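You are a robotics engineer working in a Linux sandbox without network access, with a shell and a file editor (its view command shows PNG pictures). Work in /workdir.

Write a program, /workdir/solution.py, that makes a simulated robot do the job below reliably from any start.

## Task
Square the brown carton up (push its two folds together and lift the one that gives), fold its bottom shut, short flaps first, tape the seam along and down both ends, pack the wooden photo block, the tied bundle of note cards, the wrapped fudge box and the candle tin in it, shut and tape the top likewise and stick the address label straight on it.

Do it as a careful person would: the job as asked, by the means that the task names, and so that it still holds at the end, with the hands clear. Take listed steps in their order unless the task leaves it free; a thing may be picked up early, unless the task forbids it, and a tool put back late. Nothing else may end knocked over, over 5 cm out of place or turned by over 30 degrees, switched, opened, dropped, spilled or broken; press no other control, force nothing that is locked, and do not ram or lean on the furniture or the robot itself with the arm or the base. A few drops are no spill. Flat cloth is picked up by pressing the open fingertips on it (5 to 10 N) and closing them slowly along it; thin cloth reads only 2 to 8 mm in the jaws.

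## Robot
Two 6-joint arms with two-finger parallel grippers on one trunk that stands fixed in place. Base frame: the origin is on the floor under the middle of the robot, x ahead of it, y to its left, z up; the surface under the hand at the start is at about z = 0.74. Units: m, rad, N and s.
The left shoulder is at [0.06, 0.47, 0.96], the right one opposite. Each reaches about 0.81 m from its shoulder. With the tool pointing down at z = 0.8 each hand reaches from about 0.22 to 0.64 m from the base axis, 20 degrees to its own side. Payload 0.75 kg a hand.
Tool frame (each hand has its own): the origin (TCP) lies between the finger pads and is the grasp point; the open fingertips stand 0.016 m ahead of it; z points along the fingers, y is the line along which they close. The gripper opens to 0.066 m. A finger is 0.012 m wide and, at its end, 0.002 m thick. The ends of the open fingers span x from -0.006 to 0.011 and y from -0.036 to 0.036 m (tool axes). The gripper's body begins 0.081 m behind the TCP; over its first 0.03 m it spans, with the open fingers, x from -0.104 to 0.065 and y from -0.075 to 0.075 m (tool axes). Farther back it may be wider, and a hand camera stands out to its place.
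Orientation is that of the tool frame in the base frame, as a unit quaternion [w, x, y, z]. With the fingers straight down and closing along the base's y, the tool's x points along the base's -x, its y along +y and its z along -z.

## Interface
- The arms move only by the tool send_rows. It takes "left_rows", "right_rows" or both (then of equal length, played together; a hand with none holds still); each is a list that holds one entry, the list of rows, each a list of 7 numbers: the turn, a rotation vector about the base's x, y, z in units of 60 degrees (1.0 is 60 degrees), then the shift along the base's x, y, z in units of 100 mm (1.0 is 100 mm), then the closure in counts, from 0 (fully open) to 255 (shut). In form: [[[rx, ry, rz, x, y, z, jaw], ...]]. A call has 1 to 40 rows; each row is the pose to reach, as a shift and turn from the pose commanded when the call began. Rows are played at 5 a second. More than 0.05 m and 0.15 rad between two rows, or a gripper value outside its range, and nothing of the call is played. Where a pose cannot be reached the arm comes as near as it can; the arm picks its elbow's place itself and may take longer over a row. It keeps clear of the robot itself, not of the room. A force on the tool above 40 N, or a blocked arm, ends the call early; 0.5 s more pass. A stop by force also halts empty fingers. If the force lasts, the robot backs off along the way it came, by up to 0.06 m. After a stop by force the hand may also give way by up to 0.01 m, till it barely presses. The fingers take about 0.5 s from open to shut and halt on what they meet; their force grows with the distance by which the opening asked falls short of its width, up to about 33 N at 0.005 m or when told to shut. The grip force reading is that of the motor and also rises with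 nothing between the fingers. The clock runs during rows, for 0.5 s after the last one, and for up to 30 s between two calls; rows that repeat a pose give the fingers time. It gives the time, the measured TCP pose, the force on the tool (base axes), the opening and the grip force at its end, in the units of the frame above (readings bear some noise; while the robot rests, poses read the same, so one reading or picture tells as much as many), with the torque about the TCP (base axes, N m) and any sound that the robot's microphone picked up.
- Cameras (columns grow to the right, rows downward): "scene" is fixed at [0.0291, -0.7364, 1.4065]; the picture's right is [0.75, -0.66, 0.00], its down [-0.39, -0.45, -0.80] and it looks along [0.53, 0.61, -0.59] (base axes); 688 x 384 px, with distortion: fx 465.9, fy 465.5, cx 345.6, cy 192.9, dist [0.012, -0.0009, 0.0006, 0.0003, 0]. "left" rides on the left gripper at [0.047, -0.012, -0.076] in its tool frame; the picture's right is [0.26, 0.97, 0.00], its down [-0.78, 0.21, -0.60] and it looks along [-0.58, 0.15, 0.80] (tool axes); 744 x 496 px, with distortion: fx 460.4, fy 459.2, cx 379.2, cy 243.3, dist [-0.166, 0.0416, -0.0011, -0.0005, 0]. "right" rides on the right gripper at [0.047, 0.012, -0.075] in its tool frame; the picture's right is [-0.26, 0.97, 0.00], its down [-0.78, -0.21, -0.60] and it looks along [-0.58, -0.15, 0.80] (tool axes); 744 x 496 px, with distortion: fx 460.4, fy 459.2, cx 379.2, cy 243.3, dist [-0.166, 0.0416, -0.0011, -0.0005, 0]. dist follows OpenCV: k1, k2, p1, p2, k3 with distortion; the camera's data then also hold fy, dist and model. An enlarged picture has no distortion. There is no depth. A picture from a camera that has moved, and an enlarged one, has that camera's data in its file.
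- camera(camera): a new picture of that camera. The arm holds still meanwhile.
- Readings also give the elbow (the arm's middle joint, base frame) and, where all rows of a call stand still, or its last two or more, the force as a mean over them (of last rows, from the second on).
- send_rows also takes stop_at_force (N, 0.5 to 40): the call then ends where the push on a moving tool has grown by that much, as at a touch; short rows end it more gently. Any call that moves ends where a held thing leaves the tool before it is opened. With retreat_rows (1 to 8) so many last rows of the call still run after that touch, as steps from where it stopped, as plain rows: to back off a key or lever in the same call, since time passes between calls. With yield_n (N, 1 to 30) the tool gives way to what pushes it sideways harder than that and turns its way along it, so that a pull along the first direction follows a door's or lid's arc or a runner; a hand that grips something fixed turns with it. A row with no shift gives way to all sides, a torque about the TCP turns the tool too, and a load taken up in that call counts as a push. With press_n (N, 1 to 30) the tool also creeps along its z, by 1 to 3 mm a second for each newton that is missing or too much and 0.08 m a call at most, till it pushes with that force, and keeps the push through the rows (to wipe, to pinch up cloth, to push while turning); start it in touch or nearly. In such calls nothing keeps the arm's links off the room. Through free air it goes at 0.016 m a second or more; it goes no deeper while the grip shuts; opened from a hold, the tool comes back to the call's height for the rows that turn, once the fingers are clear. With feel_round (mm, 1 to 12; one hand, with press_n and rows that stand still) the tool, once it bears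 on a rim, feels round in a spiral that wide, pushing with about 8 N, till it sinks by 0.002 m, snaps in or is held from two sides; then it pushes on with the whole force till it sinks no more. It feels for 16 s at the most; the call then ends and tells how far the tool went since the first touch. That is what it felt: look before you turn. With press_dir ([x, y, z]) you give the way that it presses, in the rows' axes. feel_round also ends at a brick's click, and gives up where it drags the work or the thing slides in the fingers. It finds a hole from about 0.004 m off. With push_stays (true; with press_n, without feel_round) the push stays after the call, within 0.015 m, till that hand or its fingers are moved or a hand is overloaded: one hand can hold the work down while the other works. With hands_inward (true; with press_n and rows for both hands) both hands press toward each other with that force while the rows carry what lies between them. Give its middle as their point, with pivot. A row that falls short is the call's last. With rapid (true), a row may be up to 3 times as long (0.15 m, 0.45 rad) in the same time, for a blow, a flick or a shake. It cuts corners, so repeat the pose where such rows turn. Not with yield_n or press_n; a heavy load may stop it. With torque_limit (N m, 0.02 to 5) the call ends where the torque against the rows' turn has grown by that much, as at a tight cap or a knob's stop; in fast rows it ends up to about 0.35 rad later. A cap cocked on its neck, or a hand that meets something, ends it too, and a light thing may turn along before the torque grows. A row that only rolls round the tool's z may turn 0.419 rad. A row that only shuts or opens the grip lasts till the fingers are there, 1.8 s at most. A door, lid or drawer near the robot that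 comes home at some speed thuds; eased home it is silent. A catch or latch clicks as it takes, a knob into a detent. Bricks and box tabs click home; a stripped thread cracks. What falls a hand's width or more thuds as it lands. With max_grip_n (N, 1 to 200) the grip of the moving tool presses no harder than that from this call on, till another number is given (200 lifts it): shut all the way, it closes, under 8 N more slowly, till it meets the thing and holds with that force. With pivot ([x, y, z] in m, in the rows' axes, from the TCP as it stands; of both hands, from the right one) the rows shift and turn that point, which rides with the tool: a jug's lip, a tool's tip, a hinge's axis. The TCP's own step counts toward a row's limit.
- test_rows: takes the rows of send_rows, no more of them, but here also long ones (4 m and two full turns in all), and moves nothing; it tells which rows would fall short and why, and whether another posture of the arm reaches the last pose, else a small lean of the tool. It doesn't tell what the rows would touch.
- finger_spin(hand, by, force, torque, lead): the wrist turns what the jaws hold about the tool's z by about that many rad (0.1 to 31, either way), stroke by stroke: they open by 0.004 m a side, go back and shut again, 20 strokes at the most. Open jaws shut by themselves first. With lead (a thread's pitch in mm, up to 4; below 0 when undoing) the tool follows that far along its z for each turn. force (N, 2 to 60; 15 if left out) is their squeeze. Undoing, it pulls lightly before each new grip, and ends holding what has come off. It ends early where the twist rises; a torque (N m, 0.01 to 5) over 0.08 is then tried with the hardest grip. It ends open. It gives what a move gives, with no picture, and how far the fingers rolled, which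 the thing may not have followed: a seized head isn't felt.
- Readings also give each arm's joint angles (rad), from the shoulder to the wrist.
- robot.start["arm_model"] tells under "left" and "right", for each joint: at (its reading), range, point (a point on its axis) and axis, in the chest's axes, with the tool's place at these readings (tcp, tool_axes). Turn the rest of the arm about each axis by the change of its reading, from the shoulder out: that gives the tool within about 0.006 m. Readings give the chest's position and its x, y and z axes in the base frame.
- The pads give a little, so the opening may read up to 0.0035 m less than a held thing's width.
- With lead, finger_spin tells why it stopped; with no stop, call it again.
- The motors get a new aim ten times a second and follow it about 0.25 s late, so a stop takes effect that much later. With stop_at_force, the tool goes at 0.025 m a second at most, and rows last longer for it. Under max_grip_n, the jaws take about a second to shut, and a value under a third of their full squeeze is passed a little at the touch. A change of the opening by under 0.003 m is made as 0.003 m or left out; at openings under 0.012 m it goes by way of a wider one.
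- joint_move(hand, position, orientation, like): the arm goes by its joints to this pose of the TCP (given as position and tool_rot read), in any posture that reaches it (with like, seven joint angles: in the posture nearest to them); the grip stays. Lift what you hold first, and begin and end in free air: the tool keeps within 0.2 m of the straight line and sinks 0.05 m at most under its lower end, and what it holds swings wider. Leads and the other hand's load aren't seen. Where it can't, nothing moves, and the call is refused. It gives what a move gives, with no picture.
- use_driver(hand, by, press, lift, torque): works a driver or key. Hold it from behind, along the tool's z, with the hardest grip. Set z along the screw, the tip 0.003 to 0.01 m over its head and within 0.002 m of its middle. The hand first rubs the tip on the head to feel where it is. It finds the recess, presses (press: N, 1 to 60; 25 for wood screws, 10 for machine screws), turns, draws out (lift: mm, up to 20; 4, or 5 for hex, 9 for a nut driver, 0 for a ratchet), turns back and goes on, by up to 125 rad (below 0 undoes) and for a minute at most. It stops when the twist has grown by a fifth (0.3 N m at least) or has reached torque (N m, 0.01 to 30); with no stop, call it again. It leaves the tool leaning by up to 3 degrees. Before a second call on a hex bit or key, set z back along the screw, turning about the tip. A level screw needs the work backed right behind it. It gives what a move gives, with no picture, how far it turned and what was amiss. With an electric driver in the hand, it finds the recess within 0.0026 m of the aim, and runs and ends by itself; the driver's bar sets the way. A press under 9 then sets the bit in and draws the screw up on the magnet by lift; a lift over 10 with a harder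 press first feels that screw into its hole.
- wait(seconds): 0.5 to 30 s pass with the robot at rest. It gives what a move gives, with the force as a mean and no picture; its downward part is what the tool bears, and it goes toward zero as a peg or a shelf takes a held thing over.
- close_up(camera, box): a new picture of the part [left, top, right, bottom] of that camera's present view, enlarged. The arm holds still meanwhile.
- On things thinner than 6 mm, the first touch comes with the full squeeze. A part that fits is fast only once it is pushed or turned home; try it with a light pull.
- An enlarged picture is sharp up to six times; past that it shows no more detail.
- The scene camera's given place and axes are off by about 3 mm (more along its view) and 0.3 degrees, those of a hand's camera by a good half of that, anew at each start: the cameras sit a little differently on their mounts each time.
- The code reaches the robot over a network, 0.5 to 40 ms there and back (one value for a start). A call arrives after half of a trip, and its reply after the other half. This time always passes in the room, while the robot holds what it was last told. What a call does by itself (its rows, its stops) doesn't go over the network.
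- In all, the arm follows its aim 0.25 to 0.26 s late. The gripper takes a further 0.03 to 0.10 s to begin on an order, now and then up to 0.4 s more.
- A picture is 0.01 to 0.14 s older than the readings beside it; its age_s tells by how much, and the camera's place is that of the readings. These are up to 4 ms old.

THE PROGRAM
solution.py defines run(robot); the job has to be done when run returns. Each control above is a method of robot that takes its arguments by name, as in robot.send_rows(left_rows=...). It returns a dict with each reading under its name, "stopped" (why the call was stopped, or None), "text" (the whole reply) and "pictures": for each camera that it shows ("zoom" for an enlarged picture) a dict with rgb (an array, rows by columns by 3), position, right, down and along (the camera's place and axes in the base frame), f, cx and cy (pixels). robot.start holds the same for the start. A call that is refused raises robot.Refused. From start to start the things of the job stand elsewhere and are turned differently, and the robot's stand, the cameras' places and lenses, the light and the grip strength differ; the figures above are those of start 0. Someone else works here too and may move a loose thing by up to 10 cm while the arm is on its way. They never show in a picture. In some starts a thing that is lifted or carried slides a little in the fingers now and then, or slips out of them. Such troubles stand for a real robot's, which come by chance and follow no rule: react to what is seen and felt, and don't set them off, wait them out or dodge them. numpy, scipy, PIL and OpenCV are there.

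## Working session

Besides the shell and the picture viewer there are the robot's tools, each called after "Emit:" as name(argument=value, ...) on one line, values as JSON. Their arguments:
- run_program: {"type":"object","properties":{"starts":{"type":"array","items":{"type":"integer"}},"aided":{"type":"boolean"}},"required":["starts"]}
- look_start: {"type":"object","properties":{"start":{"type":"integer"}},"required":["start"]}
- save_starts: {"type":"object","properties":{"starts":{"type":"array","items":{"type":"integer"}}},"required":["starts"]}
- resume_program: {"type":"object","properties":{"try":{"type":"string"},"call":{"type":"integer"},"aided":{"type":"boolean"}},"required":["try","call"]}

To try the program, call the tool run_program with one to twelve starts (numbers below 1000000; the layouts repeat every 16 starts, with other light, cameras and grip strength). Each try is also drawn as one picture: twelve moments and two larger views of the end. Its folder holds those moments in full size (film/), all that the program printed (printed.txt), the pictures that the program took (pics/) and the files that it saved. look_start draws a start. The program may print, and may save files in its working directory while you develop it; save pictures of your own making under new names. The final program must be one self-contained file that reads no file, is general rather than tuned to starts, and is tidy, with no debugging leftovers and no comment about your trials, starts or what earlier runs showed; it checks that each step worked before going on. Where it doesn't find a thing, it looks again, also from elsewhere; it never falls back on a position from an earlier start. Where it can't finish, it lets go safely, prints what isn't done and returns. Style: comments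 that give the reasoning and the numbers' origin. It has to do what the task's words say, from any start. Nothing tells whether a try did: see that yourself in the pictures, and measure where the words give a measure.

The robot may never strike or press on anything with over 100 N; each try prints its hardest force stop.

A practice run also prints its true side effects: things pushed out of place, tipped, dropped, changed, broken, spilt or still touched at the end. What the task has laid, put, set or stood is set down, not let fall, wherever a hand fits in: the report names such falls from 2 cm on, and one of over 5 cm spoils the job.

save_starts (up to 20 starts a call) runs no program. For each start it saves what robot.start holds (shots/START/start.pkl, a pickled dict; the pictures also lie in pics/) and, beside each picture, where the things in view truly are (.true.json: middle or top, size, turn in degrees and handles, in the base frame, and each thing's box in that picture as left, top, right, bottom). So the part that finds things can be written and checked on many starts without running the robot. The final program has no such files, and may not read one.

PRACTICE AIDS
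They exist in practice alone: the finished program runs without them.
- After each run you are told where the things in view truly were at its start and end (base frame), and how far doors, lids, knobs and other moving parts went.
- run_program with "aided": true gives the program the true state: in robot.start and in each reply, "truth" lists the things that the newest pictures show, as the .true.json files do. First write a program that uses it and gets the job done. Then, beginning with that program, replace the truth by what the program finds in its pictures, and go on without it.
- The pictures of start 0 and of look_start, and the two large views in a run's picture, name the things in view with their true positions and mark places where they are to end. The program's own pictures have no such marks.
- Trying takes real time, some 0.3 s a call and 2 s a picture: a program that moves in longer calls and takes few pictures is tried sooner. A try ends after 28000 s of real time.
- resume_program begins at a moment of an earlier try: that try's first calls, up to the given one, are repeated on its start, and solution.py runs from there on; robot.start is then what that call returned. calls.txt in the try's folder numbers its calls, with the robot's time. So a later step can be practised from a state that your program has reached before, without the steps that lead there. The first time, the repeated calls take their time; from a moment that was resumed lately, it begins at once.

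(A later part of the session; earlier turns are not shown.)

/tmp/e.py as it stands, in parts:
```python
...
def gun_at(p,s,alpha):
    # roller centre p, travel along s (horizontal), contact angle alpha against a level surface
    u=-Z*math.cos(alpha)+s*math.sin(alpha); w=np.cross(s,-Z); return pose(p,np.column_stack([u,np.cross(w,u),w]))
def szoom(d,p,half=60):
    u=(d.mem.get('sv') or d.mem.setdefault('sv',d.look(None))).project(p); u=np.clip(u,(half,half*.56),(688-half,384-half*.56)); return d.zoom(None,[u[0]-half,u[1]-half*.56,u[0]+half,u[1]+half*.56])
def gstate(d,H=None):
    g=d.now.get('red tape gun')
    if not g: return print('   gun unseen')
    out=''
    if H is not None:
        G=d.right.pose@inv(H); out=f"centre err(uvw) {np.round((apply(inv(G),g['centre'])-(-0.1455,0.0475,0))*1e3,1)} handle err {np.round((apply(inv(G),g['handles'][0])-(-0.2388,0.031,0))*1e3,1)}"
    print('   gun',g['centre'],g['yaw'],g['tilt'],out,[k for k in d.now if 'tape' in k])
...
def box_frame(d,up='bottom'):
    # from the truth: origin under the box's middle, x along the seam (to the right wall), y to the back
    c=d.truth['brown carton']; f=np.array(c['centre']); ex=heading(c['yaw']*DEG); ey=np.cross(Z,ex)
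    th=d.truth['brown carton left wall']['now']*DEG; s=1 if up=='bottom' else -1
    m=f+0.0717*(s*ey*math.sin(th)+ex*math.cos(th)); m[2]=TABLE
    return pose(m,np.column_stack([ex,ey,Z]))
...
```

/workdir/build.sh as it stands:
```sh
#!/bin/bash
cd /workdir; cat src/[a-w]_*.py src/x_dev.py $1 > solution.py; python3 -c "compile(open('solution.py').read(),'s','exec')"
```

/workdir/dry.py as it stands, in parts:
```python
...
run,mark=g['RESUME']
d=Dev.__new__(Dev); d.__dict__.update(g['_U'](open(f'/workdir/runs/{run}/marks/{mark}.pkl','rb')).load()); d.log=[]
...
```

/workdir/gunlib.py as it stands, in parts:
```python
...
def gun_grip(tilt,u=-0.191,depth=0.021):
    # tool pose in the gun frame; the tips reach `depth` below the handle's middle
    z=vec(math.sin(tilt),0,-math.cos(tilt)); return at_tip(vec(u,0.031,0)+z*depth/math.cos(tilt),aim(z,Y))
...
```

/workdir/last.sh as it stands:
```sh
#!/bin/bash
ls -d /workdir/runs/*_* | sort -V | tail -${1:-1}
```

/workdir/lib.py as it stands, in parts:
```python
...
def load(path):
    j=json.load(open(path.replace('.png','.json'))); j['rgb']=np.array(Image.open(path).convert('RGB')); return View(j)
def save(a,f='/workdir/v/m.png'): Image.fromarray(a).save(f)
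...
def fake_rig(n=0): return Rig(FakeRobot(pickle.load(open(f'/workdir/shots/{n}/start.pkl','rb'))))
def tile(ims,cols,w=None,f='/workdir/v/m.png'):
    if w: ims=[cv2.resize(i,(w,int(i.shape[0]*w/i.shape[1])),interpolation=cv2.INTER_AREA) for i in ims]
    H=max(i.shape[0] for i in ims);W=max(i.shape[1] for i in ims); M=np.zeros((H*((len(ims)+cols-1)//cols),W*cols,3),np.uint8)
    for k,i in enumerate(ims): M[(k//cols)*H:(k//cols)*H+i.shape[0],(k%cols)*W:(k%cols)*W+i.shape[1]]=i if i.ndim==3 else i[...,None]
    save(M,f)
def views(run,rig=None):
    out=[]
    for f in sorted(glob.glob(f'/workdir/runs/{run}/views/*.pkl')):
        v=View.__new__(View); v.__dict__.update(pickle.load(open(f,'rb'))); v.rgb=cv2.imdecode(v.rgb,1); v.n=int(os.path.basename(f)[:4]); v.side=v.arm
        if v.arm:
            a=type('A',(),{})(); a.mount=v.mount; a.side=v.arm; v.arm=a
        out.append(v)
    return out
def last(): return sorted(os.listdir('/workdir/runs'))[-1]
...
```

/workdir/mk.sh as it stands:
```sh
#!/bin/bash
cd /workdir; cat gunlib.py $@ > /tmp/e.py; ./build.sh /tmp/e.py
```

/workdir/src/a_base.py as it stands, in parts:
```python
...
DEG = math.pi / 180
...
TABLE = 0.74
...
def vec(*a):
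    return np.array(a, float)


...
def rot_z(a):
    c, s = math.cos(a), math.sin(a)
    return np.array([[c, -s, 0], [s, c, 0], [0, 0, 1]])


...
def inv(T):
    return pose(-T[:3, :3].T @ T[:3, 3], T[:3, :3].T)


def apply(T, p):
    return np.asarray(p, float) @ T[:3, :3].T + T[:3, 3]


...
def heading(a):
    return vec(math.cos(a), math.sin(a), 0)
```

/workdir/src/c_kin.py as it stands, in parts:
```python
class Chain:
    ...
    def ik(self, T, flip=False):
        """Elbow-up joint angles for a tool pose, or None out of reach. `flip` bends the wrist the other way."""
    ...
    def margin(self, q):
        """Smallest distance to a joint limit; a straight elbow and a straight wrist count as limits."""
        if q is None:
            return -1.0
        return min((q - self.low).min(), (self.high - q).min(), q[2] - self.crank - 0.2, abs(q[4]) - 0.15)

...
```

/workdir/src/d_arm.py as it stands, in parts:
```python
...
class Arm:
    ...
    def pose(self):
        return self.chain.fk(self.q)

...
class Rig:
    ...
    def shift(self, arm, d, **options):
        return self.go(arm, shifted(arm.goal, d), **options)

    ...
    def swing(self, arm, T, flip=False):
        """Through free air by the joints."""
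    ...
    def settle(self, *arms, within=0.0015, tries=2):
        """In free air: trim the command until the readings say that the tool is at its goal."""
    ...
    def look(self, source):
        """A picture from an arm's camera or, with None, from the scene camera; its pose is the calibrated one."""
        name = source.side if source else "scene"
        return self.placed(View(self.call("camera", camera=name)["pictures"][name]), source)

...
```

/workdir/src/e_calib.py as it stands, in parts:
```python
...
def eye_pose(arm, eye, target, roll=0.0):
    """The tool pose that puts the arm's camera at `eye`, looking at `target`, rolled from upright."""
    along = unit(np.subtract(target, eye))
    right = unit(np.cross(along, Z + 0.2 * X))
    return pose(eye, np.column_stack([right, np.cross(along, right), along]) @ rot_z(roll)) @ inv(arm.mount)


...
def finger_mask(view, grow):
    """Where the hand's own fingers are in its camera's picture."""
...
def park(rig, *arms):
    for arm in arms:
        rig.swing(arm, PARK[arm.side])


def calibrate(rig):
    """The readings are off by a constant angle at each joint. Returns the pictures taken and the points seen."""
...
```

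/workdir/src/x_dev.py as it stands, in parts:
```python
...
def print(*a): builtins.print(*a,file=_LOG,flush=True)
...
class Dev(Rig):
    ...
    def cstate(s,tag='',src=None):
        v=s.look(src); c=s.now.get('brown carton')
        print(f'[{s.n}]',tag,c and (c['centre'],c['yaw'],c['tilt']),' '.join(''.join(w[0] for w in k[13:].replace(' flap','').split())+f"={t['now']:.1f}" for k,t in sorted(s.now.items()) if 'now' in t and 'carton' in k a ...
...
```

Emit:
resume_program(try="043_start11", call=194, aided=true)

```text
start 11: the program ran to its end; ended at 384 s after 13 calls; force stops 0; side effects: parcel back bottom is still touched; parcel front bottom is still touched; parcel gun is still touched; picture: runs/044_start11/film.png
truly, at the start (base frame, m): brown carton middle [0.48, -0.063, 0.742], turned -69.0 degrees; wooden photo block middle [0.357, 0.183, 0.752], turned -88.0 degrees; brown carton inside top [0.441, -0.078, 0.813], turned -69.0 degrees; tied bundle of note cards middle [0.498, 0.123, 0.75], turned -100.0 degrees; wrapped fudge box middle [0.344, 0.267, 0.757], turned 54.0 degrees; candle tin middle [0.491, 0.306, 0.757], turned -110.0 degrees; address label middle [0.602, 0.214, 0.815], turned -98.0 degrees; brown carton left bottom flap middle [0.395, -0.064, 0.748], turned to 0.0 degrees (shut 90.0, open 0.0); brown carton front bottom flap middle [0.402, -0.093, 0.742], turned to 0.0 degrees (shut 90.0, open 0.0); brown carton left wall middle [0.469, -0.035, 0.748], turned to 2.0 degrees (shut 90.0, open 0.0); label feeder middle [0.628, 0.21, 0.777], turned -98.0 degrees; brown carton back bottom flap middle [0.452, -0.224, 0.751], turned to 0.0 degrees (shut 90.0, open 0.0); brown carton back wall middle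 [0.53, -0.194, 0.751], turned to 178.0 degrees (shut 90.0, open 0.0); brown carton left top flap middle [0.544, -0.007, 0.748], turned to 0.0 degrees (shut 90.0, open 0.0); brown carton front top flap middle [0.559, -0.034, 0.742], turned to 0.0 degrees (shut 90.0, open 0.0)
truly, at the end (base frame, m): brown carton middle [0.318, -0.049, 0.859], turned -112.0 degrees; wooden photo block middle [0.357, 0.183, 0.752], turned -88.0 degrees; brown carton inside top [0.384, -0.076, 0.901], turned -112.0 degrees; tied bundle of note cards middle [0.498, 0.123, 0.75], turned -100.0 degrees; wrapped fudge box middle [0.344, 0.267, 0.757], turned 54.0 degrees; candle tin middle [0.491, 0.306, 0.757], turned -110.0 degrees; address label middle [0.602, 0.214, 0.815], turned -98.0 degrees; brown carton left bottom flap middle [0.409, -0.015, 0.903], turned to 90.0 degrees (shut 90.0, open 0.0); brown carton left wall middle [0.422, 0.018, 0.859], turned to 89.6 degrees (shut 90.0, open 0.0); red tape gun middle [0.286, -0.312, 0.976], turned 68.0 degrees; brown carton front bottom flap middle [0.351, -0.063, 0.907], turned to 90.3 degrees (shut 90.0, open 0.0); brown carton back bottom flap middle [0.417, -0.091, 0.907], turned to 90.3 degrees (shut 90.0, open 0.0); brown carton back wall middle [0.45, -0.104, 0.859], turned to 90.4 degrees (shut 90.0, open 0.0); brown carton right bottom flap middle [0.359, -0.138, 0.903], turned to 90.0 degrees (shut 90.0, open 0.0); brown carton front top flap middle [0.317, -0.049, 0.775], turned to -0.3 degrees (shut 90.0, open 0.0); brown carton back top flap middle [0.449, -0.104, 0.775], turned to 1.7 degrees (shut 90.0, open 0.0)
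truly, parts that move: brown carton left bottom flap turns from 90 (shut) to 0 (open) degrees: 0 at the start, 0 to 90.1 on the way, 90 at the end; brown carton front bottom flap turns from 90 (shut) to 0 (open) degrees: 0 at the start, 0 to 90.3 on the way, 90.3 at the end; brown carton left wall turns from 90 (shut) to 0 (open) degrees: 2 at the start, 2 to 90.3 on the way, 89.6 at the end; brown carton back bottom flap turns from 90 (shut) to 0 (open) degrees: 0 at the start, 0 to 90.3 on the way, 90.3 at the end; brown carton back wall turns from 90 (shut) to 0 (open) degrees: 178 at the start, 89.7 to 178 on the way, 90.4 at the end; brown carton left top flap turns from 90 (shut) to 0 (open) degrees: 0 at the start, 0 to 0 on the way, 0 at the end; brown carton front top flap turns from 90 (shut) to 0 (open) degrees: 0 at the start, -0.3 to 1.8 on the way, -0.3 at the end; brown carton right bottom flap turns from 90 (shut) to 0 (open) degrees: 89.3 at the start, 89.2 to 90 on the way, 90 at the end
```

```bash
cd /workdir && cat $(./last.sh)/out.txt; cat > vw.py <<'EOF'
import sys
from lib import *
a=sys.argv[1:]; run=a.pop(0) if a and '_' in a[0] else last()
V=views(run); cols=int(a[0]) if a else 3; w=int(a[1]) if len(a)>1 else 560
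if len(a)>2: V=[v for v in V if str(v.n) in a[2:]] if not a[2].startswith('-') else V[int(a[2]):]
ims=[]
for v in V:
    im=v.rgb.copy(); cv2.putText(im,f'{v.n} {v.side}',(3,18),0,0.7,(255,255,0),2); ims.append(im)
tile(ims,cols,w)
EOF
python3 vw.py 2 700 -4
```

```text
{'name': 'red tape gun', 'centre': [0.45, -0.559, 0.769], 'size': [0.307, 0.125, 0.058], 'yaw': 17.0, 'tilt': 0, 'foot_top_z': [0.74, 0.798], 'handles': [[0.365, -0.603, 0.769]]}
[198]  r tip=[ 0.4103 -0.5876  0.7521] lag=[-0.9  0.5  0.1] rot=[0.1 0.5 0.6] F=[ 0.5 -0.3  1.4] w=0.0658
[199]  r tip=[ 0.4099 -0.5876  0.7513] lag=[-1.3  0.5 -0.7] rot=[-0.1  0.6  0.5] F=[-1.3 -1.2  4.4] w=0.0217
   gun [0.45, -0.559, 0.769] 17.0 0 centre err(uvw) [ 1.2 -1.3  1.1] handle err [ 0.2 -1.2  0.2] ['red tape gun']
[201]  r tip=[ 0.3646 -0.4926  0.9212] lag=[ 0.6  0.3 -1.5] rot=[ 0.1 -0.5 -0.3] F=[-4.2 -1.8 -3. ] w=0.0217
   gun [0.363, -0.453, 0.884] 64.0 63 centre err(uvw) [ 3.5  2.1 -2.8] handle err [ 3.3  2.  -3.3] ['red tape gun']
[204]  r tip=[ 0.3042 -0.3167  1.0304] lag=[ 0.5  2.  -0.4] rot=[-0.3  0.2  0.2] F=[-0.9 -3.4 -3.4] w=0.0217
[ 1.3845 -0.0437  2.495  -1.419   1.6922 -0.338 ]
   gun [0.286, -0.312, 0.976] 68.0 90 centre err(uvw) [5.  4.1 1.5] handle err [4.3 4.2 1.7] ['red tape gun']
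== mark gun call 207
```

View /workdir/v/m.png

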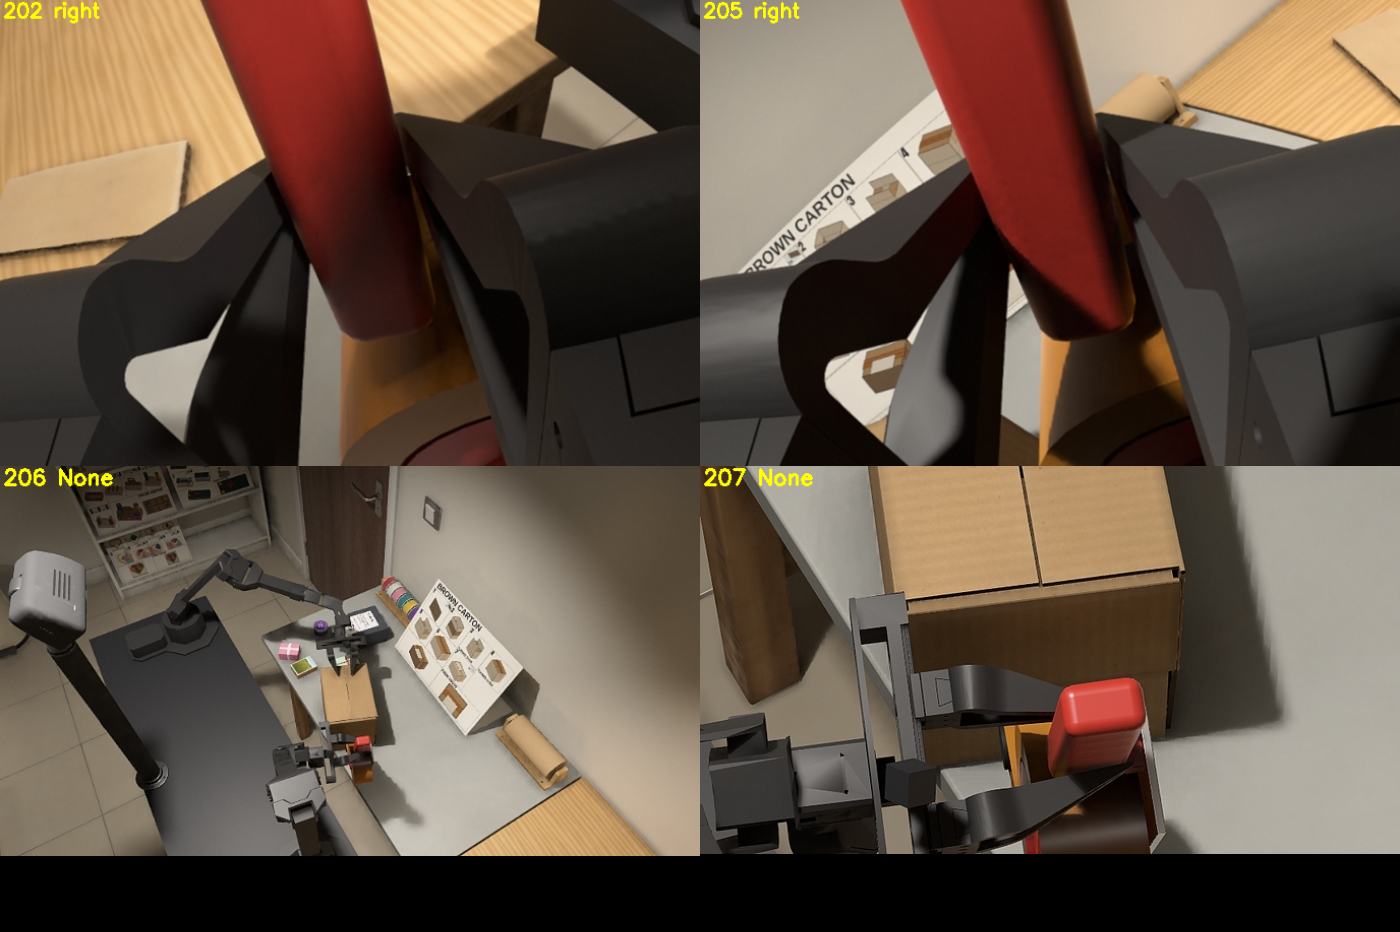

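```bash
cd /workdir && cat > e17.py <<'EOF'
RESUME=('044_start11','gun')
def main(d,L,R):
    B=box_frame(d); P=lambda *p:apply(B,p); ex,ey=B[:3,0],B[:3,1]; s=-ex
    H=inv(pose((0.005,0.004,0.0015)))@d.mem['H']; d.mem['H']=H; R.push_at=inv(H)[:3,3]
    def st(tag):
        G=R.pose@inv(H); print(f'[{d.n}]',tag,'roller',np.round(apply(inv(B),G[:3,3])*1e3,1),'F',np.round(R.force@B[:3,:3],1),'LF',np.round(L.force@B[:3,:3],1)); d.cstate(); gstate(d,H)
    def go(x,z,al,f=(0,0),**kw):
        R.push=-ex*f[0]-Z*f[1]; d.go(R,gun_at(P(x,0,z),s,al*DEG)@H,step=0.008,**kw); st((x,z,al))
    go(0.125,0.122,25); d.settle(R)
    go(0.114,0.122,25,(3,0)); szoom(d,P(0.1,0,0.15))
    go(0.114,0.167,25,(3,0)); szoom(d,P(0.1,0,0.15))
    go(0.110,0.177,25,(3,3))
    go(0.10,0.180,20,(0,4))
    go(0.06,0.180,10,(0,5)); szoom(d,P(0.1,0,0.15))
    go(0.02,0.180,0,(0,5)); szoom(d,P(0.1,0,0.15)); d.look(L); d.mark('half')
    print(sorted(d.now))
EOF
./mk.sh e17.py && python3 dry.py
```

```text
dry ok
```

Emit:
resume_program(try="044_start11", call=207, aided=true)

```text
start 11: the program ran to its end; ended at 397 s after 21 calls; force stops 0; side effects: parcel back bottom is still touched; parcel front bottom is still touched; parcel gun is still touched; picture: runs/045_start11/film.png
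truly, at the start (base frame, m): brown carton middle [0.48, -0.063, 0.742], turned -69.0 degrees; wooden photo block middle [0.357, 0.183, 0.752], turned -88.0 degrees; brown carton inside top [0.441, -0.078, 0.813], turned -69.0 degrees; tied bundle of note cards middle [0.498, 0.123, 0.75], turned -100.0 degrees; wrapped fudge box middle [0.344, 0.267, 0.757], turned 54.0 degrees; candle tin middle [0.491, 0.306, 0.757], turned -110.0 degrees; address label middle [0.602, 0.214, 0.815], turned -98.0 degrees; brown carton left bottom flap middle [0.395, -0.064, 0.748], turned to 0.0 degrees (shut 90.0, open 0.0); brown carton front bottom flap middle [0.402, -0.093, 0.742], turned to 0.0 degrees (shut 90.0, open 0.0); brown carton left wall middle [0.469, -0.035, 0.748], turned to 2.0 degrees (shut 90.0, open 0.0); label feeder middle [0.628, 0.21, 0.777], turned -98.0 degrees; brown carton back bottom flap middle [0.452, -0.224, 0.751], turned to 0.0 degrees (shut 90.0, open 0.0); brown carton back wall middle [0.53, -0.194, 0.751], turned to 178.0 degrees (shut 90.0, open 0.0); brown carton left top flap middle [0.544, -0.007, 0.748], turned to 0.0 degrees (shut 90.0, open 0.0); brown carton front top flap middle [0.559, -0.034, 0.742], turned to 0.0 degrees (shut 90.0, open 0.0)
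truly, at the end (base frame, m): brown carton middle [0.318, -0.049, 0.859], turned -112.0 degrees; wooden photo block middle [0.357, 0.183, 0.752], turned -88.0 degrees; brown carton inside top [0.384, -0.076, 0.901], turned -112.0 degrees; tied bundle of note cards middle [0.498, 0.123, 0.75], turned -100.0 degrees; wrapped fudge box middle [0.344, 0.267, 0.757], turned 54.0 degrees; candle tin middle [0.491, 0.306, 0.757], turned -110.0 degrees; address label middle [0.602, 0.214, 0.815], turned -98.0 degrees; brown carton left bottom flap middle [0.409, -0.015, 0.903], turned to 90.1 degrees (shut 90.0, open 0.0); brown carton left wall middle [0.423, 0.018, 0.859], turned to 89.6 degrees (shut 90.0, open 0.0); red tape gun middle [0.364, -0.141, 1.061], turned 60.0 degrees; brown carton front bottom flap middle [0.351, -0.063, 0.907], turned to 90.3 degrees (shut 90.0, open 0.0); brown carton back bottom flap middle [0.417, -0.091, 0.907], turned to 90.3 degrees (shut 90.0, open 0.0); brown carton back wall middle [0.451, -0.104, 0.859], turned to 90.4 degrees (shut 90.0, open 0.0); brown carton right bottom flap middle [0.359, -0.138, 0.903], turned to 90.1 degrees (shut 90.0, open 0.0); brown carton front top flap middle [0.317, -0.049, 0.775], turned to -0.4 degrees (shut 90.0, open 0.0); brown carton back top flap middle [0.449, -0.104, 0.775], turned to 1.8 degrees (shut 90.0, open 0.0)
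truly, parts that move: brown carton left bottom flap turns from 90 (shut) to 0 (open) degrees: 0 at the start, 0 to 90.1 on the way, 90.1 at the end; brown carton front bottom flap turns from 90 (shut) to 0 (open) degrees: 0 at the start, 0 to 90.3 on the way, 90.3 at the end; brown carton left wall turns from 90 (shut) to 0 (open) degrees: 2 at the start, 2 to 89.6 on the way, 89.6 at the end; brown carton back bottom flap turns from 90 (shut) to 0 (open) degrees: 0 at the start, 0 to 90.3 on the way, 90.3 at the end; brown carton back wall turns from 90 (shut) to 0 (open) degrees: 178 at the start, 90.4 to 178 on the way, 90.4 at the end; brown carton left top flap turns from 90 (shut) to 0 (open) degrees: 0 at the start, 0 to 0 on the way, 0 at the end; brown carton front top flap turns from 90 (shut) to 0 (open) degrees: 0 at the start, -0.4 to 0 on the way, -0.4 at the end; brown carton right bottom flap turns from 90 (shut) to 0 (open) degrees: 90 at the start, 90 to 90.1 on the way, 90.1 at the end
```

```bash
cd /workdir && cat $(./last.sh)/out.txt; python3 - <<'EOF'
from lib import *
V=[v for v in views(last()) if v.side or v.K[0,0]>600]
tile([v.rgb for v in V],3,600)
EOF
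```

```text
[208] (0.125, 0.122, 25) roller [127.2  -0.7 118.9] F [ 4.  -1.  -2.8] LF [-0.7  0.1 12.4]
[209]  ([0.318, -0.049, 0.859], -112.0, 90) bb=90.3 bt=1.7 bw=90.4 fb=90.3 lb=90.0 lw=89.6 rb=90.0
   gun [0.298, -0.29, 0.973] 68.0 90 centre err(uvw) [-1.1 -0.6 -0.7] handle err [-1.  -1.2 -0.2] ['red tape gun']
  [212] ! ['heard: rip']
[212] (0.114, 0.122, 25) roller [113.2   1.6 121.5] F [ 8.1  0.2 -2.7] LF [-0.4 -0.1 12.6]
[213]  ([0.318, -0.049, 0.859], -112.0, 90) bb=90.3 bt=1.8 bw=90.4 fb=90.3 lb=90.0 lw=89.6 rb=90.0
   gun [0.303, -0.281, 0.974] 67.0 90 centre err(uvw) [-1.9  1.4 -0.2] handle err [-1.1 -1.4  0.3] ['red tape gun']
[215] (0.114, 0.167, 25) roller [109.    0.5 170.6] F [-0.5 -0.9 -7.3] LF [-0.4 -0.1 11.5]
[216]  ([0.318, -0.049, 0.859], -112.0, 90) bb=90.3 bw=90.4 fb=90.3 lb=90.0 lw=89.6 rb=90.0
   gun [0.305, -0.279, 1.02] 68.0 90 centre err(uvw) [-0.9  0.7 -0.9] handle err [-1.1 -1.5  0. ] ['red tape gun']
[218] (0.11, 0.177, 25) roller [109.7  -0.5 174.3] F [ 0.1  0.8 -6.4] LF [-0.5 -0.  12.3]
[219]  ([0.318, -0.049, 0.859], -112.0, 90) bb=90.3 bw=90.4 fb=90.3 lb=90.0 lw=89.6 rb=90.0
   gun [0.305, -0.277, 1.027] 68.0 90 centre err(uvw) [-1.5  0.8 -1. ] handle err [-1.1 -1.4 -1. ] ['red tape gun']
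[220] (0.1, 0.18, 20) roller [108.4   1.1 169.6] F [ 5.7 -0.6 -3.2] LF [-0.7  0.2 12.3]
[221]  ([0.318, -0.049, 0.859], -112.0, 90) bb=90.3 bw=90.4 fb=90.3 lb=90.0 lw=89.6 rb=90.0
   gun [0.312, -0.262, 1.035] 67.0 90 centre err(uvw) [-1.5  1.1 -1.4] handle err [-0.8 -1.5 -0.9] ['red tape gun']
  [222] ! ['heard: rip']
[222] (0.06, 0.18, 10) roller [ 76.3   8.1 175.6] F [11.3 -0.3  4.6] LF [-1.   0.  12.8]
[223]  ([0.318, -0.049, 0.859], -112.0, 90) bb=90.3 bw=90.4 fb=90.3 lb=90.0 lw=89.6 rb=90.0
   gun [0.333, -0.218, 1.059] -125.0 89 centre err(uvw) [-5.8  8.9 -0.4] handle err [-1.2 -7.5 -1.2] ['red tape gun']
  [225] ! ['heard: rip']
[225] (0.02, 0.18, 0) roller [ 25.1   3.9 174.6] F [ 5.6  0.3 -1.7] LF [-0.8 -1.6 12.9]
[226]  ([0.318, -0.049, 0.859], -112.0, 90) bb=90.3 bw=90.4 fb=90.3 lb=90.1 lw=89.6 rb=90.1
   gun [0.364, -0.141, 1.061] 60.0 90 centre err(uvw) [-0.  -2.2 -1.3] handle err [-1.   0.8 -1.2] ['red tape gun']
== mark half call 228
['address label', 'brown carton', 'brown carton back bottom flap', 'brown carton back top flap', 'brown carton back wall', 'brown carton front bottom flap', 'brown carton front top flap', 'brown carton inside', 'brown carton left bottom flap', 'brown carton left wall', 'brown carton right bottom flap', 'candle tin', 'red tape gun', 'tied bundle of note cards', 'wooden photo block', 'wrapped fudge box']
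```

View /workdir/v/m.png

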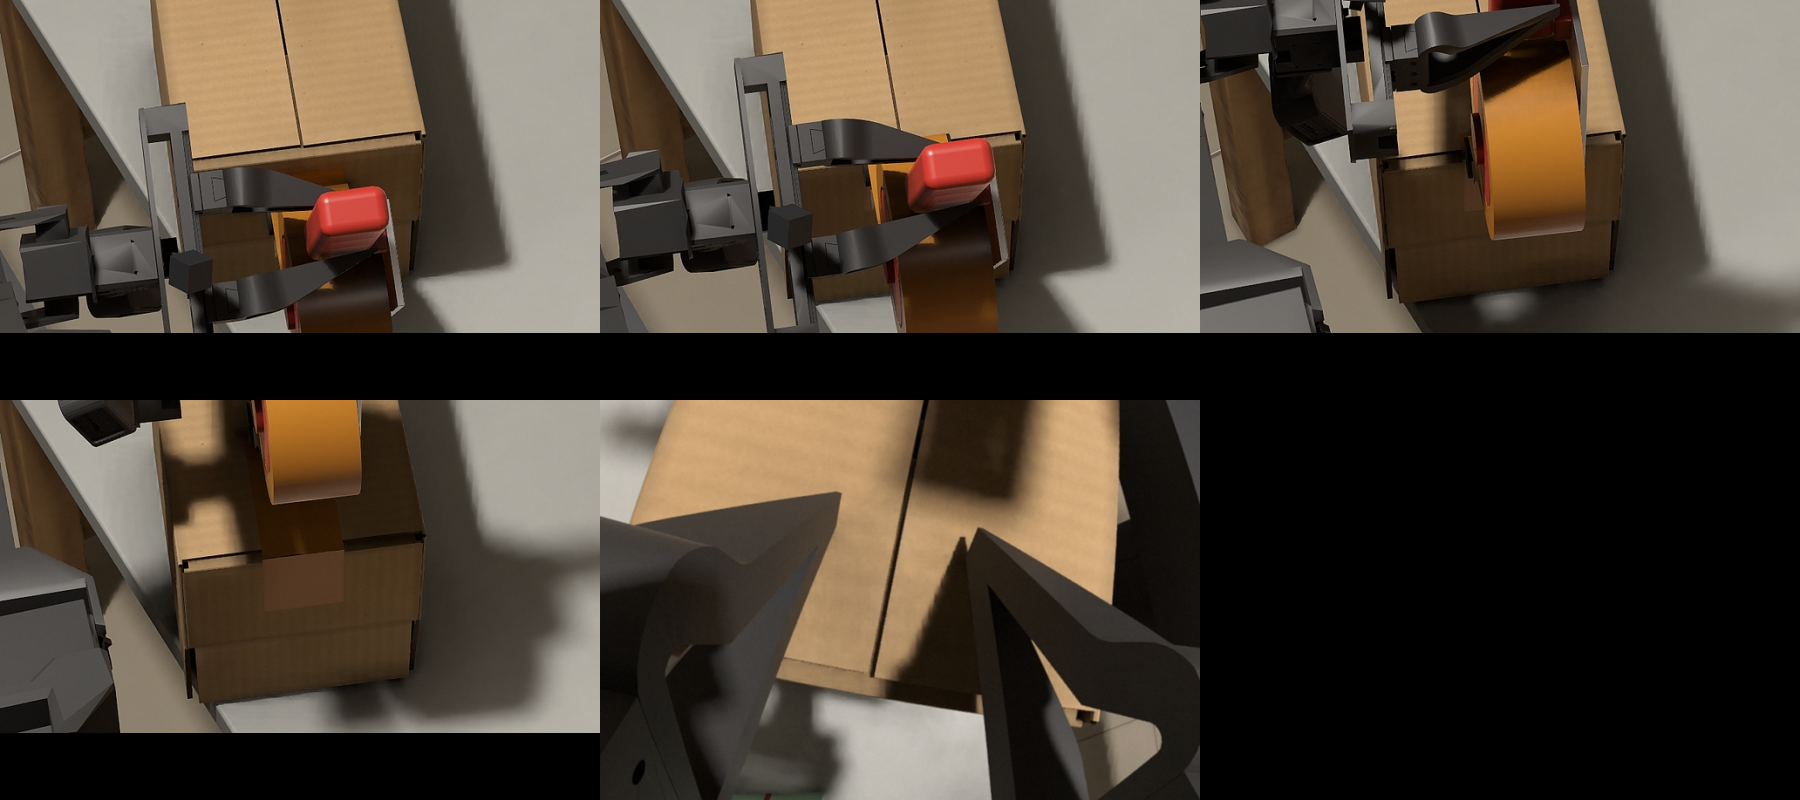

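```bash
cd /workdir && cat > e18.py <<'EOF'
RESUME=('045_start11','half')
def main(d,L,R):
    B=box_frame(d); P=lambda *p:apply(B,p); ex,ey=B[:3,0],B[:3,1]; s=-ex
    H=inv(pose((-0.006,0,0)))@d.mem['H']; d.mem['H']=H; R.push_at=inv(H)[:3,3]
    def st(tag):
        G=R.pose@inv(H); print(f'[{d.n}]',tag,'roller',np.round(apply(inv(B),G[:3,3])*1e3,1),'F',np.round(R.force@B[:3,:3],1)); d.cstate(); gstate(d,H@np.eye(4))
    def go(x,z,al,f=(0,0),**kw):
        R.push=-ex*f[0]-Z*f[1]; d.go(R,gun_at(P(x,0,z),s,al*DEG)@H,step=0.008,**kw); st((x,z,al))
    L.push=np.zeros(3); d.shift(L,Z*0.04-ex*0.02); d.cstate('left off')
    d.shift(L,Z*0.04-ex*0.12); d.swing(L,eye_pose(L,vec(0.5,0.25,0.98),P(-0.1,0,0.15)))
    go(-0.02,0.181,0,(2,8)); go(-0.06,0.181,-15,(2,8)); go(-0.09,0.181,-30,(2,8)); d.look(L)
    go(-0.105,0.179,-40,(0,6)); go(-0.113,0.168,-48,(-1,4)); d.look(L)
    go(-0.113,0.145,-50,(-1.5,3)); go(-0.113,0.12,-50,(-1.5,3)); d.look(L); d.mark('down')
    for al in (-42,-35,-28,-20): go(-0.113,0.12,al,(-1.5,0)); d.look(L)
EOF
./mk.sh e18.py && python3 dry.py
```

```text
Traceback (most recent call last):
  File "/workdir/dry.py", line 33, in <module>
    g['main'](d,d.left,d.right); builtins.print('dry ok')
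    ~~~~~~~~~^^^^^^^^^^^^^^^^^^
  File "solution.py", line 789, in main
    go(-0.02,0.181,0,(2,8)); go(-0.06,0.181,-15,(2,8)); go(-0.09,0.181,-30,(2,8)); d.look(L)
                                                        ~~^^^^^^^^^^^^^^^^^^^^^^^
  File "solution.py", line 786, in go
    R.push=-ex*f[0]-Z*f[1]; d.go(R,gun_at(P(x,0,z),s,al*DEG)@H,step=0.008,**kw); st((x,z,al))
                            ~~~~^^^^^^^^^^^^^^^^^^^^^^^^^^^^^^^^^^^^^^^^^^^^^^^
  File "solution.py", line 408, in go
    return self.play({arm: path}, None if jaw is None else {arm: jaw}, **options)
           ~~~~~~~~~^^^^^^^^^^^^^^^^^^^^^^^^^^^^^^^^^^^^^^^^^^^^^^^^^^^^^^^^^^^^^
  File "/workdir/dry.py", line 11, in play
    q0=a.q_goal; a.command(T); q=a.q_goal; mm=a.chain.margin(q-a.offset)
                 ~~~~~~~~~^^^
  File "solution.py", line 341, in command
    raise Failed(f"the {self.side} arm can't reach {np.round(T[:3, 3], 3)}")
<run_path>.Failed: the right arm can't reach [0.424 0.014 1.109]
```

```bash
cd /workdir && cat > scan1.py <<'EOF'
from lib import *
exec(open('gunlib.py').read())
rig=fake_rig(); L,R=rig.arms
def tape_path(h):
    return [(0.13,h-0.05,25),(0.113,h,25),(0.09,h+0.012,15),(0,h+0.012,0),(-0.09,h+0.012,-35),(-0.113,h,-48),(-0.113,h-0.05,-52),(-0.113,h-0.05,-25),(-0.16,h,-25)]
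for tilt in (0,25):
  H=gun_grip(tilt*DEG,depth=0.017)
  for c in ((0.37,-0.02),(0.37,-0.08),(0.42,-0.02),(0.42,-0.08),(0.37,-0.15)):
    out=[]
    for psi in range(80,190,10):
        s=heading(psi*DEG); m=9
        for h in (0.169,0.103):
            for x,z,al in tape_path(h):
                q=R.chain.ik(gun_at(vec(*c,TABLE)-s*x+Z*z,s,al*DEG)@H); m=min(m,R.chain.margin(q))
        out.append(f'{m:5.2f}')
    print(tilt,c,*out)
print('              ',*[f'{p:5d}' for p in range(80,190,10)])
H=gun_grip(0,depth=0.017)
for psi in (100,120,135,150):
  s=heading(psi*DEG); print(psi)
  for x,z,al in tape_path(0.169): print('  ',np.round(R.chain.ik(gun_at(vec(0.38,-0.06,TABLE)-s*x+Z*z,s,al*DEG)@H),2))
EOF
python3 scan1.py
```

```text
0 (0.37, -0.02) -1.00 -1.00 -1.00 -1.00 -0.07  0.02  0.00  0.24  0.02 -0.06 -1.00
0 (0.37, -0.08) -1.00 -1.00 -0.07  0.01 -0.02  0.23 -0.00  0.27 -0.06 -0.07  0.12
0 (0.42, -0.02) -1.00 -1.00 -1.00 -1.00 -0.04  0.14 -0.01  0.19 -0.04 -0.03 -1.00
0 (0.42, -0.08) -1.00 -1.00 -1.00 -0.07 -0.03  0.08  0.16  0.10 -0.05  0.09 -1.00
0 (0.37, -0.15) -1.00  0.12  0.05  0.07  0.17 -0.00  0.25  0.18 -0.04 -0.05  0.21
25 (0.37, -0.02) -1.00 -1.00 -1.00 -1.00 -1.00  0.09 -0.10  0.03  0.20 -1.00 -1.00
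25 (0.37, -0.08) -1.00 -1.00 -1.00 -1.00  0.02  0.05 -0.10  0.14  0.17 -0.03 -1.00
25 (0.42, -0.02) -1.00 -1.00 -1.00 -1.00 -1.00  0.05 -0.08  0.13 -0.02 -1.00 -1.00
25 (0.42, -0.08) -1.00 -1.00 -1.00 -1.00  0.07 -0.06 -0.01  0.22  0.04 -1.00 -1.00
25 (0.37, -0.15) -1.00 -1.00 -1.00 -0.01  0.17 -0.09  0.06  0.30  0.12 -0.05 -1.00
                  80    90   100   110   120   130   140   150   160   170   180
100
   [ 0.7  -0.06  2.58 -2.52  1.04  0.09]
   [ 0.77 -0.2   2.48 -2.34  0.89 -0.13]
   [ 0.94 -0.16  2.33 -2.1   0.93 -0.53]
   [ 1.21  0.14  1.9  -1.83  1.1  -1.03]
   [ 1.4   0.8   0.88 -1.61  1.23 -2.07]Traceback (most recent call last):
  File "/workdir/scan1.py", line 21, in <module>
    for x,z,al in tape_path(0.169): print('  ',np.round(R.chain.ik(gun_at(vec(0.38,-0.06,TABLE)-s*x+Z*z,s,al*DEG)@H),2))
                                               ~~~~~~~~^^^^^^^^^^^^^^^^^^^^^^^^^^^^^^^^^^^^^^^^^^^^^^^^^^^^^^^^^^^^^^^^
    return _wrapfunc(a, 'round', decimals=decimals, out=out)
    return _wrapit(obj, method, *args, **kwds)
    result = getattr(arr, method)(*args, **kwds)
TypeError: unsupported operand type(s) for *: 'NoneType' and 'float'
```

```bash
cd /workdir && cat > scan1.py <<'EOF'
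from lib import *
exec(open('gunlib.py').read())
rig=fake_rig(); L,R=rig.arms
def tape_path(h):
    K=np.array([(0.135,h-0.05,20),(0.113,h,20),(0.09,h+0.012,15),(0,h+0.012,0),(-0.09,h+0.012,-35),(-0.113,h,-45),(-0.113,h-0.05,-48),(-0.113,h-0.05,-25),(-0.15,h,-25)])
    t=np.linspace(0,len(K)-1,33); return np.transpose([np.interp(t,np.arange(len(K)),k) for k in K.T])
PS=range(85,165,5)
for tilt,flip in ((0,0),(-15,0),(0,1)):
  H=gun_grip(tilt*DEG,depth=0.017)@pose(R=rot_z(math.pi*flip))
  for c in ((0.37,-0.05),(0.37,-0.10),(0.41,-0.10),(0.37,-0.15),(0.41,-0.15)):
    out=[]
    for psi in PS:
        s=heading(psi*DEG); m=9
        for h in (0.169,0.103):
            q0=None
            for x,z,al in tape_path(h):
                q=R.chain.ik(gun_at(vec(*c,TABLE)-s*x+Z*z,s,al*DEG)@H,flip); m=min(m,R.chain.margin(q))
                if q is not None and q0 is not None and np.abs(q-q0).max()>1: m=min(m,-0.5)
                q0=q
        out.append(f'{m:5.2f}')
    print(f'{tilt:3d}',flip,f'{c[0]:.2f} {c[1]:.2f}',*out)
print(' '*16,*[f'{p:5d}' for p in PS])
EOF
python3 scan1.py
```

```text
  0 0 0.37 -0.05 -1.00 -1.00 -1.00 -1.00 -0.02  0.14 -0.00 -0.50 -0.50 -0.50 -0.50 -0.50 -0.50 -0.50 -0.50 -0.50
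  0 0 0.37 -0.10 -1.00 -1.00  0.02  0.15  0.16 -0.03 -0.50 -0.50 -0.50 -0.50 -0.50 -0.50 -0.50 -0.50 -0.50 -0.50
  0 0 0.41 -0.10 -1.00 -1.00 -0.05  0.12  0.08 -0.50 -0.50 -0.50 -0.50 -0.50 -0.50 -0.50 -0.50 -0.50 -0.50 -0.50
  0 0 0.37 -0.15  0.07  0.18  0.27  0.11 -0.50 -0.50 -0.50 -0.50 -0.50 -0.50 -0.50 -0.50 -0.50 -0.50 -0.50 -0.50
  0 0 0.41 -0.15 -0.01  0.14  0.24  0.04 -0.50 -0.50 -0.50 -0.50 -0.50 -0.50 -0.50 -0.50 -0.50 -0.50 -0.50 -0.50
-15 0 0.37 -0.05 -1.00 -1.00 -1.00 -0.00  0.11  0.20  0.14 -0.01 -0.50 -0.50 -0.50 -0.50 -0.50 -0.50 -0.50 -0.08
-15 0 0.37 -0.10 -0.10  0.05  0.14  0.22  0.29  0.13 -0.03 -0.50 -0.50 -0.50 -0.50 -0.50 -0.50 -0.50 -0.50 -0.03
-15 0 0.41 -0.10 -1.00 -0.01  0.10  0.19  0.22  0.06 -0.08 -0.50 -0.50 -0.50 -0.50 -0.50 -0.50 -0.50 -0.04  0.11
-15 0 0.37 -0.15  0.18  0.25  0.31  0.28  0.09 -0.08 -0.50 -0.50 -0.50 -0.50 -0.50 -0.50 -0.50 -0.50 -0.50  0.03
-15 0 0.41 -0.15  0.13  0.21  0.28  0.20  0.03 -0.50 -0.50 -0.50 -0.50 -0.50 -0.50 -0.50 -0.50 -0.50  0.03  0.19
  0 1 0.37 -0.05 -1.00 -1.00 -1.00 -1.00 -0.02  0.14  0.25  0.34  0.41  0.40  0.38  0.37  0.36  0.37  0.38  0.40
  0 1 0.37 -0.10 -1.00 -1.00  0.02  0.15  0.25  0.34  0.41  0.44  0.42  0.40  0.39  0.38  0.38  0.39  0.41  0.43
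  0 1 0.41 -0.10 -1.00 -1.00 -0.05  0.12  0.23  0.32  0.40  0.42  0.40  0.38  0.37  0.37  0.37  0.40  0.42  0.42
  0 1 0.37 -0.15  0.07  0.18  0.27  0.32  0.39  0.44  0.43  0.41  0.40  0.39  0.39  0.38  0.39  0.40  0.41  0.45
  0 1 0.41 -0.15 -0.01  0.14  0.24  0.32  0.39  0.45  0.43  0.41  0.40  0.39  0.38  0.39  0.40  0.42  0.46  0.44
                    85    90    95   100   105   110   115   120   125   130   135   140   145   150   155   160
```

```bash
cd /workdir && cat > e20.py <<'EOF'
def main(d,L,R):
    views,points,x,good=calibrate(d); print(good); d.mem.update(points=points,x=x); d.mark('calib')
    for a,eyes in ((L,((0.34,0.22,1.16),(0.34,0.02,1.16))),(R,((0.34,-0.2,1.2),(0.34,-0.42,1.2),(0.34,-0.62,1.2)))):
        for e in eyes:
            d.swing(a,eye_pose(a,vec(*e),vec(0.39,e[1],TABLE))); d.look(a)
        park(d,a)
    d.look(None); d.mark('survey')
EOF
cat > chk.py <<'EOF'
from lib import *
rig=fake_rig(); L,R=rig.arms
for a,eyes in ((L,((0.34,0.22,1.16),(0.34,0.02,1.16))),(R,((0.34,-0.2,1.2),(0.34,-0.42,1.2),(0.34,-0.62,1.2)))):
    for e in eyes:
        T=eye_pose(a,vec(*e),vec(0.39,e[1],TABLE)); q=a.chain.ik(T); print(q,a.chain.margin(q),T[:3,3])
EOF
python3 chk.py; ./mk.sh e20.py
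```

```text
[-1.0021 -0.195   1.9289  0.7209  1.0668  2.1496] 0.9047090063728422 [0.3564 0.2203 1.0721]
[-1.2298  0.4221  1.1225  0.7226  1.3587  2.1004] 0.7265346230163987 [0.3564 0.0203 1.0721]
[ 1.0362 -0.1522  1.7495 -0.6786  1.1978 -2.2227] 0.8315830089478489 [ 0.355  -0.2006  1.1111]
[ 0.3011 -0.6425  2.1408 -0.2538  0.9359 -3.0244] 0.029936162684326195 [ 0.355  -0.4206  1.1111]
[-0.7558 -0.4628  2.025   0.5618  1.0606  1.9786] 0.9106130532787983 [ 0.355  -0.6206  1.1111]
```

```bash
cd /workdir && cat > chk.py <<'EOF'
from lib import *
rig=fake_rig(); L,R=rig.arms
for a,eyes in ((L,((0.34,0.22,1.16),(0.34,0.02,1.16))),(R,((0.34,-0.2,1.2),(0.34,-0.42,1.2),(0.34,-0.62,1.2)))):
    for e in eyes:
        print(e,[(r,round(float(a.chain.margin(a.chain.ik(eye_pose(a,vec(*e),vec(0.39,e[1],TABLE),r*DEG)))),2)) for r in range(-180,180,30)])
v=load('/workdir/start0/pics/000_left.png'); v.arm=L; v.width=0.066
m=finger_mask(v,2); im=v.rgb.copy(); im[m]//=2; save(im)
EOF
python3 chk.py
```

```text
(0.34, 0.22, 1.16) [(-180, 0.13), (-150, -0.03), (-120, -0.01), (-90, 0.18), (-60, 0.45), (-30, 0.77), (0, 0.9), (30, 0.13), (60, 0.63), (90, 0.96), (120, 0.72), (150, 0.4)]
(0.34, 0.02, 1.16) [(-180, -1.0), (-150, -1.0), (-120, -1.0), (-90, -1.0), (-60, -1.0), (-30, 0.18), (0, 0.73), (30, 0.45), (60, 0.2), (90, 0.86), (120, 0.62), (150, -1.0)]
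(0.34, -0.2, 1.2) [(-180, -0.04), (-150, 0.28), (-120, 0.63), (-90, 1.0), (-60, 0.66), (-30, 0.12), (0, 0.83), (30, 0.64), (60, 0.31), (90, 0.0), (120, -0.23), (150, -0.25)]
(0.34, -0.42, 1.2) [(-180, 0.0), (-150, 0.11), (-120, 0.31), (-90, 0.57), (-60, 0.87), (-30, 0.85), (0, 0.03), (30, 0.85), (60, 0.65), (90, 0.38), (120, 0.16), (150, 0.02)]
(0.34, -0.62, 1.2) [(-180, 0.01), (-150, -0.06), (-120, 0.03), (-90, 0.23), (-60, 0.49), (-30, 0.8), (0, 0.91), (30, 0.13), (60, 0.61), (90, 0.78), (120, 0.47), (150, 0.2)]
```

View /workdir/v/m.png

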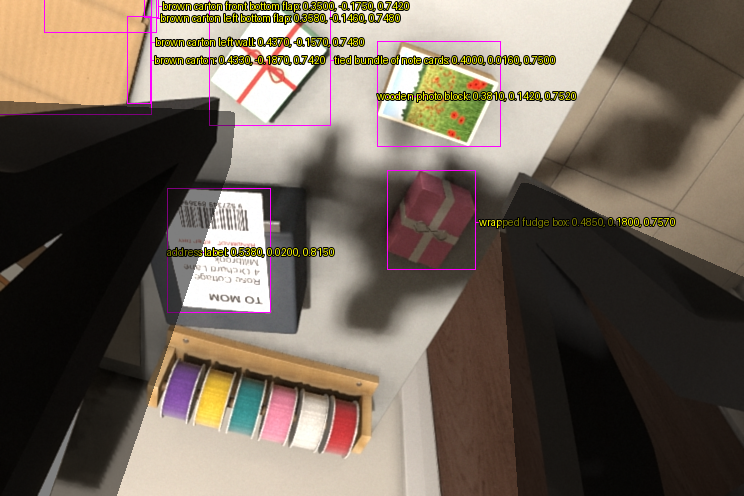

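```bash
cd /workdir && cat > e20.py <<'EOF'
def main(d,L,R):
    views,points,x,good=calibrate(d); print(good); d.mem.update(points=points,x=x); d.mark('calib')
    for a,eyes in ((L,((0.36,0.25,1.17,0),(0.36,0.07,1.17,0))),(R,((0.36,-0.12,1.2,0),(0.36,-0.3,1.2,10),(0.36,-0.48,1.2,-20),(0.36,-0.64,1.2,0)))):
        for e in eyes:
            d.swing(a,eye_pose(a,vec(*e[:3]),vec(0.41,e[1],TABLE),e[3]*DEG)); d.look(a)
        park(d,a)
    d.look(None); d.mark('survey')
EOF
cat > chk.py <<'EOF'
from lib import *
rig=fake_rig(); L,R=rig.arms
for a,eyes in ((L,((0.36,0.25,1.17,0),(0.36,0.07,1.17,0))),(R,((0.36,-0.12,1.2,0),(0.36,-0.3,1.2,10),(0.36,-0.48,1.2,-20),(0.36,-0.64,1.2,0)))):
    for e in eyes:
        T=eye_pose(a,vec(*e[:3]),vec(0.41,e[1],TABLE),e[3]*DEG); q=a.chain.ik(T); print(q,a.chain.margin(q),T[:3,3])
EOF
python3 chk.py; ./mk.sh e20.py
```

```text
[-0.8851 -0.2409  1.939   0.6697  1.021   2.2805] 0.7737886379040062 [0.3761 0.2503 1.082 ]
[-1.1482  0.2731  1.3156  0.711   1.2726  2.1348] 0.9195430209684687 [0.3761 0.0703 1.082 ]
[ 1.0961  0.1133  1.4367 -0.6843  1.2723 -2.205 ] 0.8493079281599605 [ 0.375  -0.1206  1.1111]
[ 0.8071 -0.32    1.9099 -0.6522  1.1574 -2.2652] 0.7890989417763574 [ 0.3748 -0.3015  1.1111]
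[-0.2582 -0.5526  2.0843  0.4428  0.9992  2.1385] 0.8491995595636878 [ 0.3749 -0.4788  1.1111]
[-0.7592 -0.368   1.9513  0.5699  1.0447  1.9623] 0.894672363975357 [ 0.375  -0.6406  1.1111]
```

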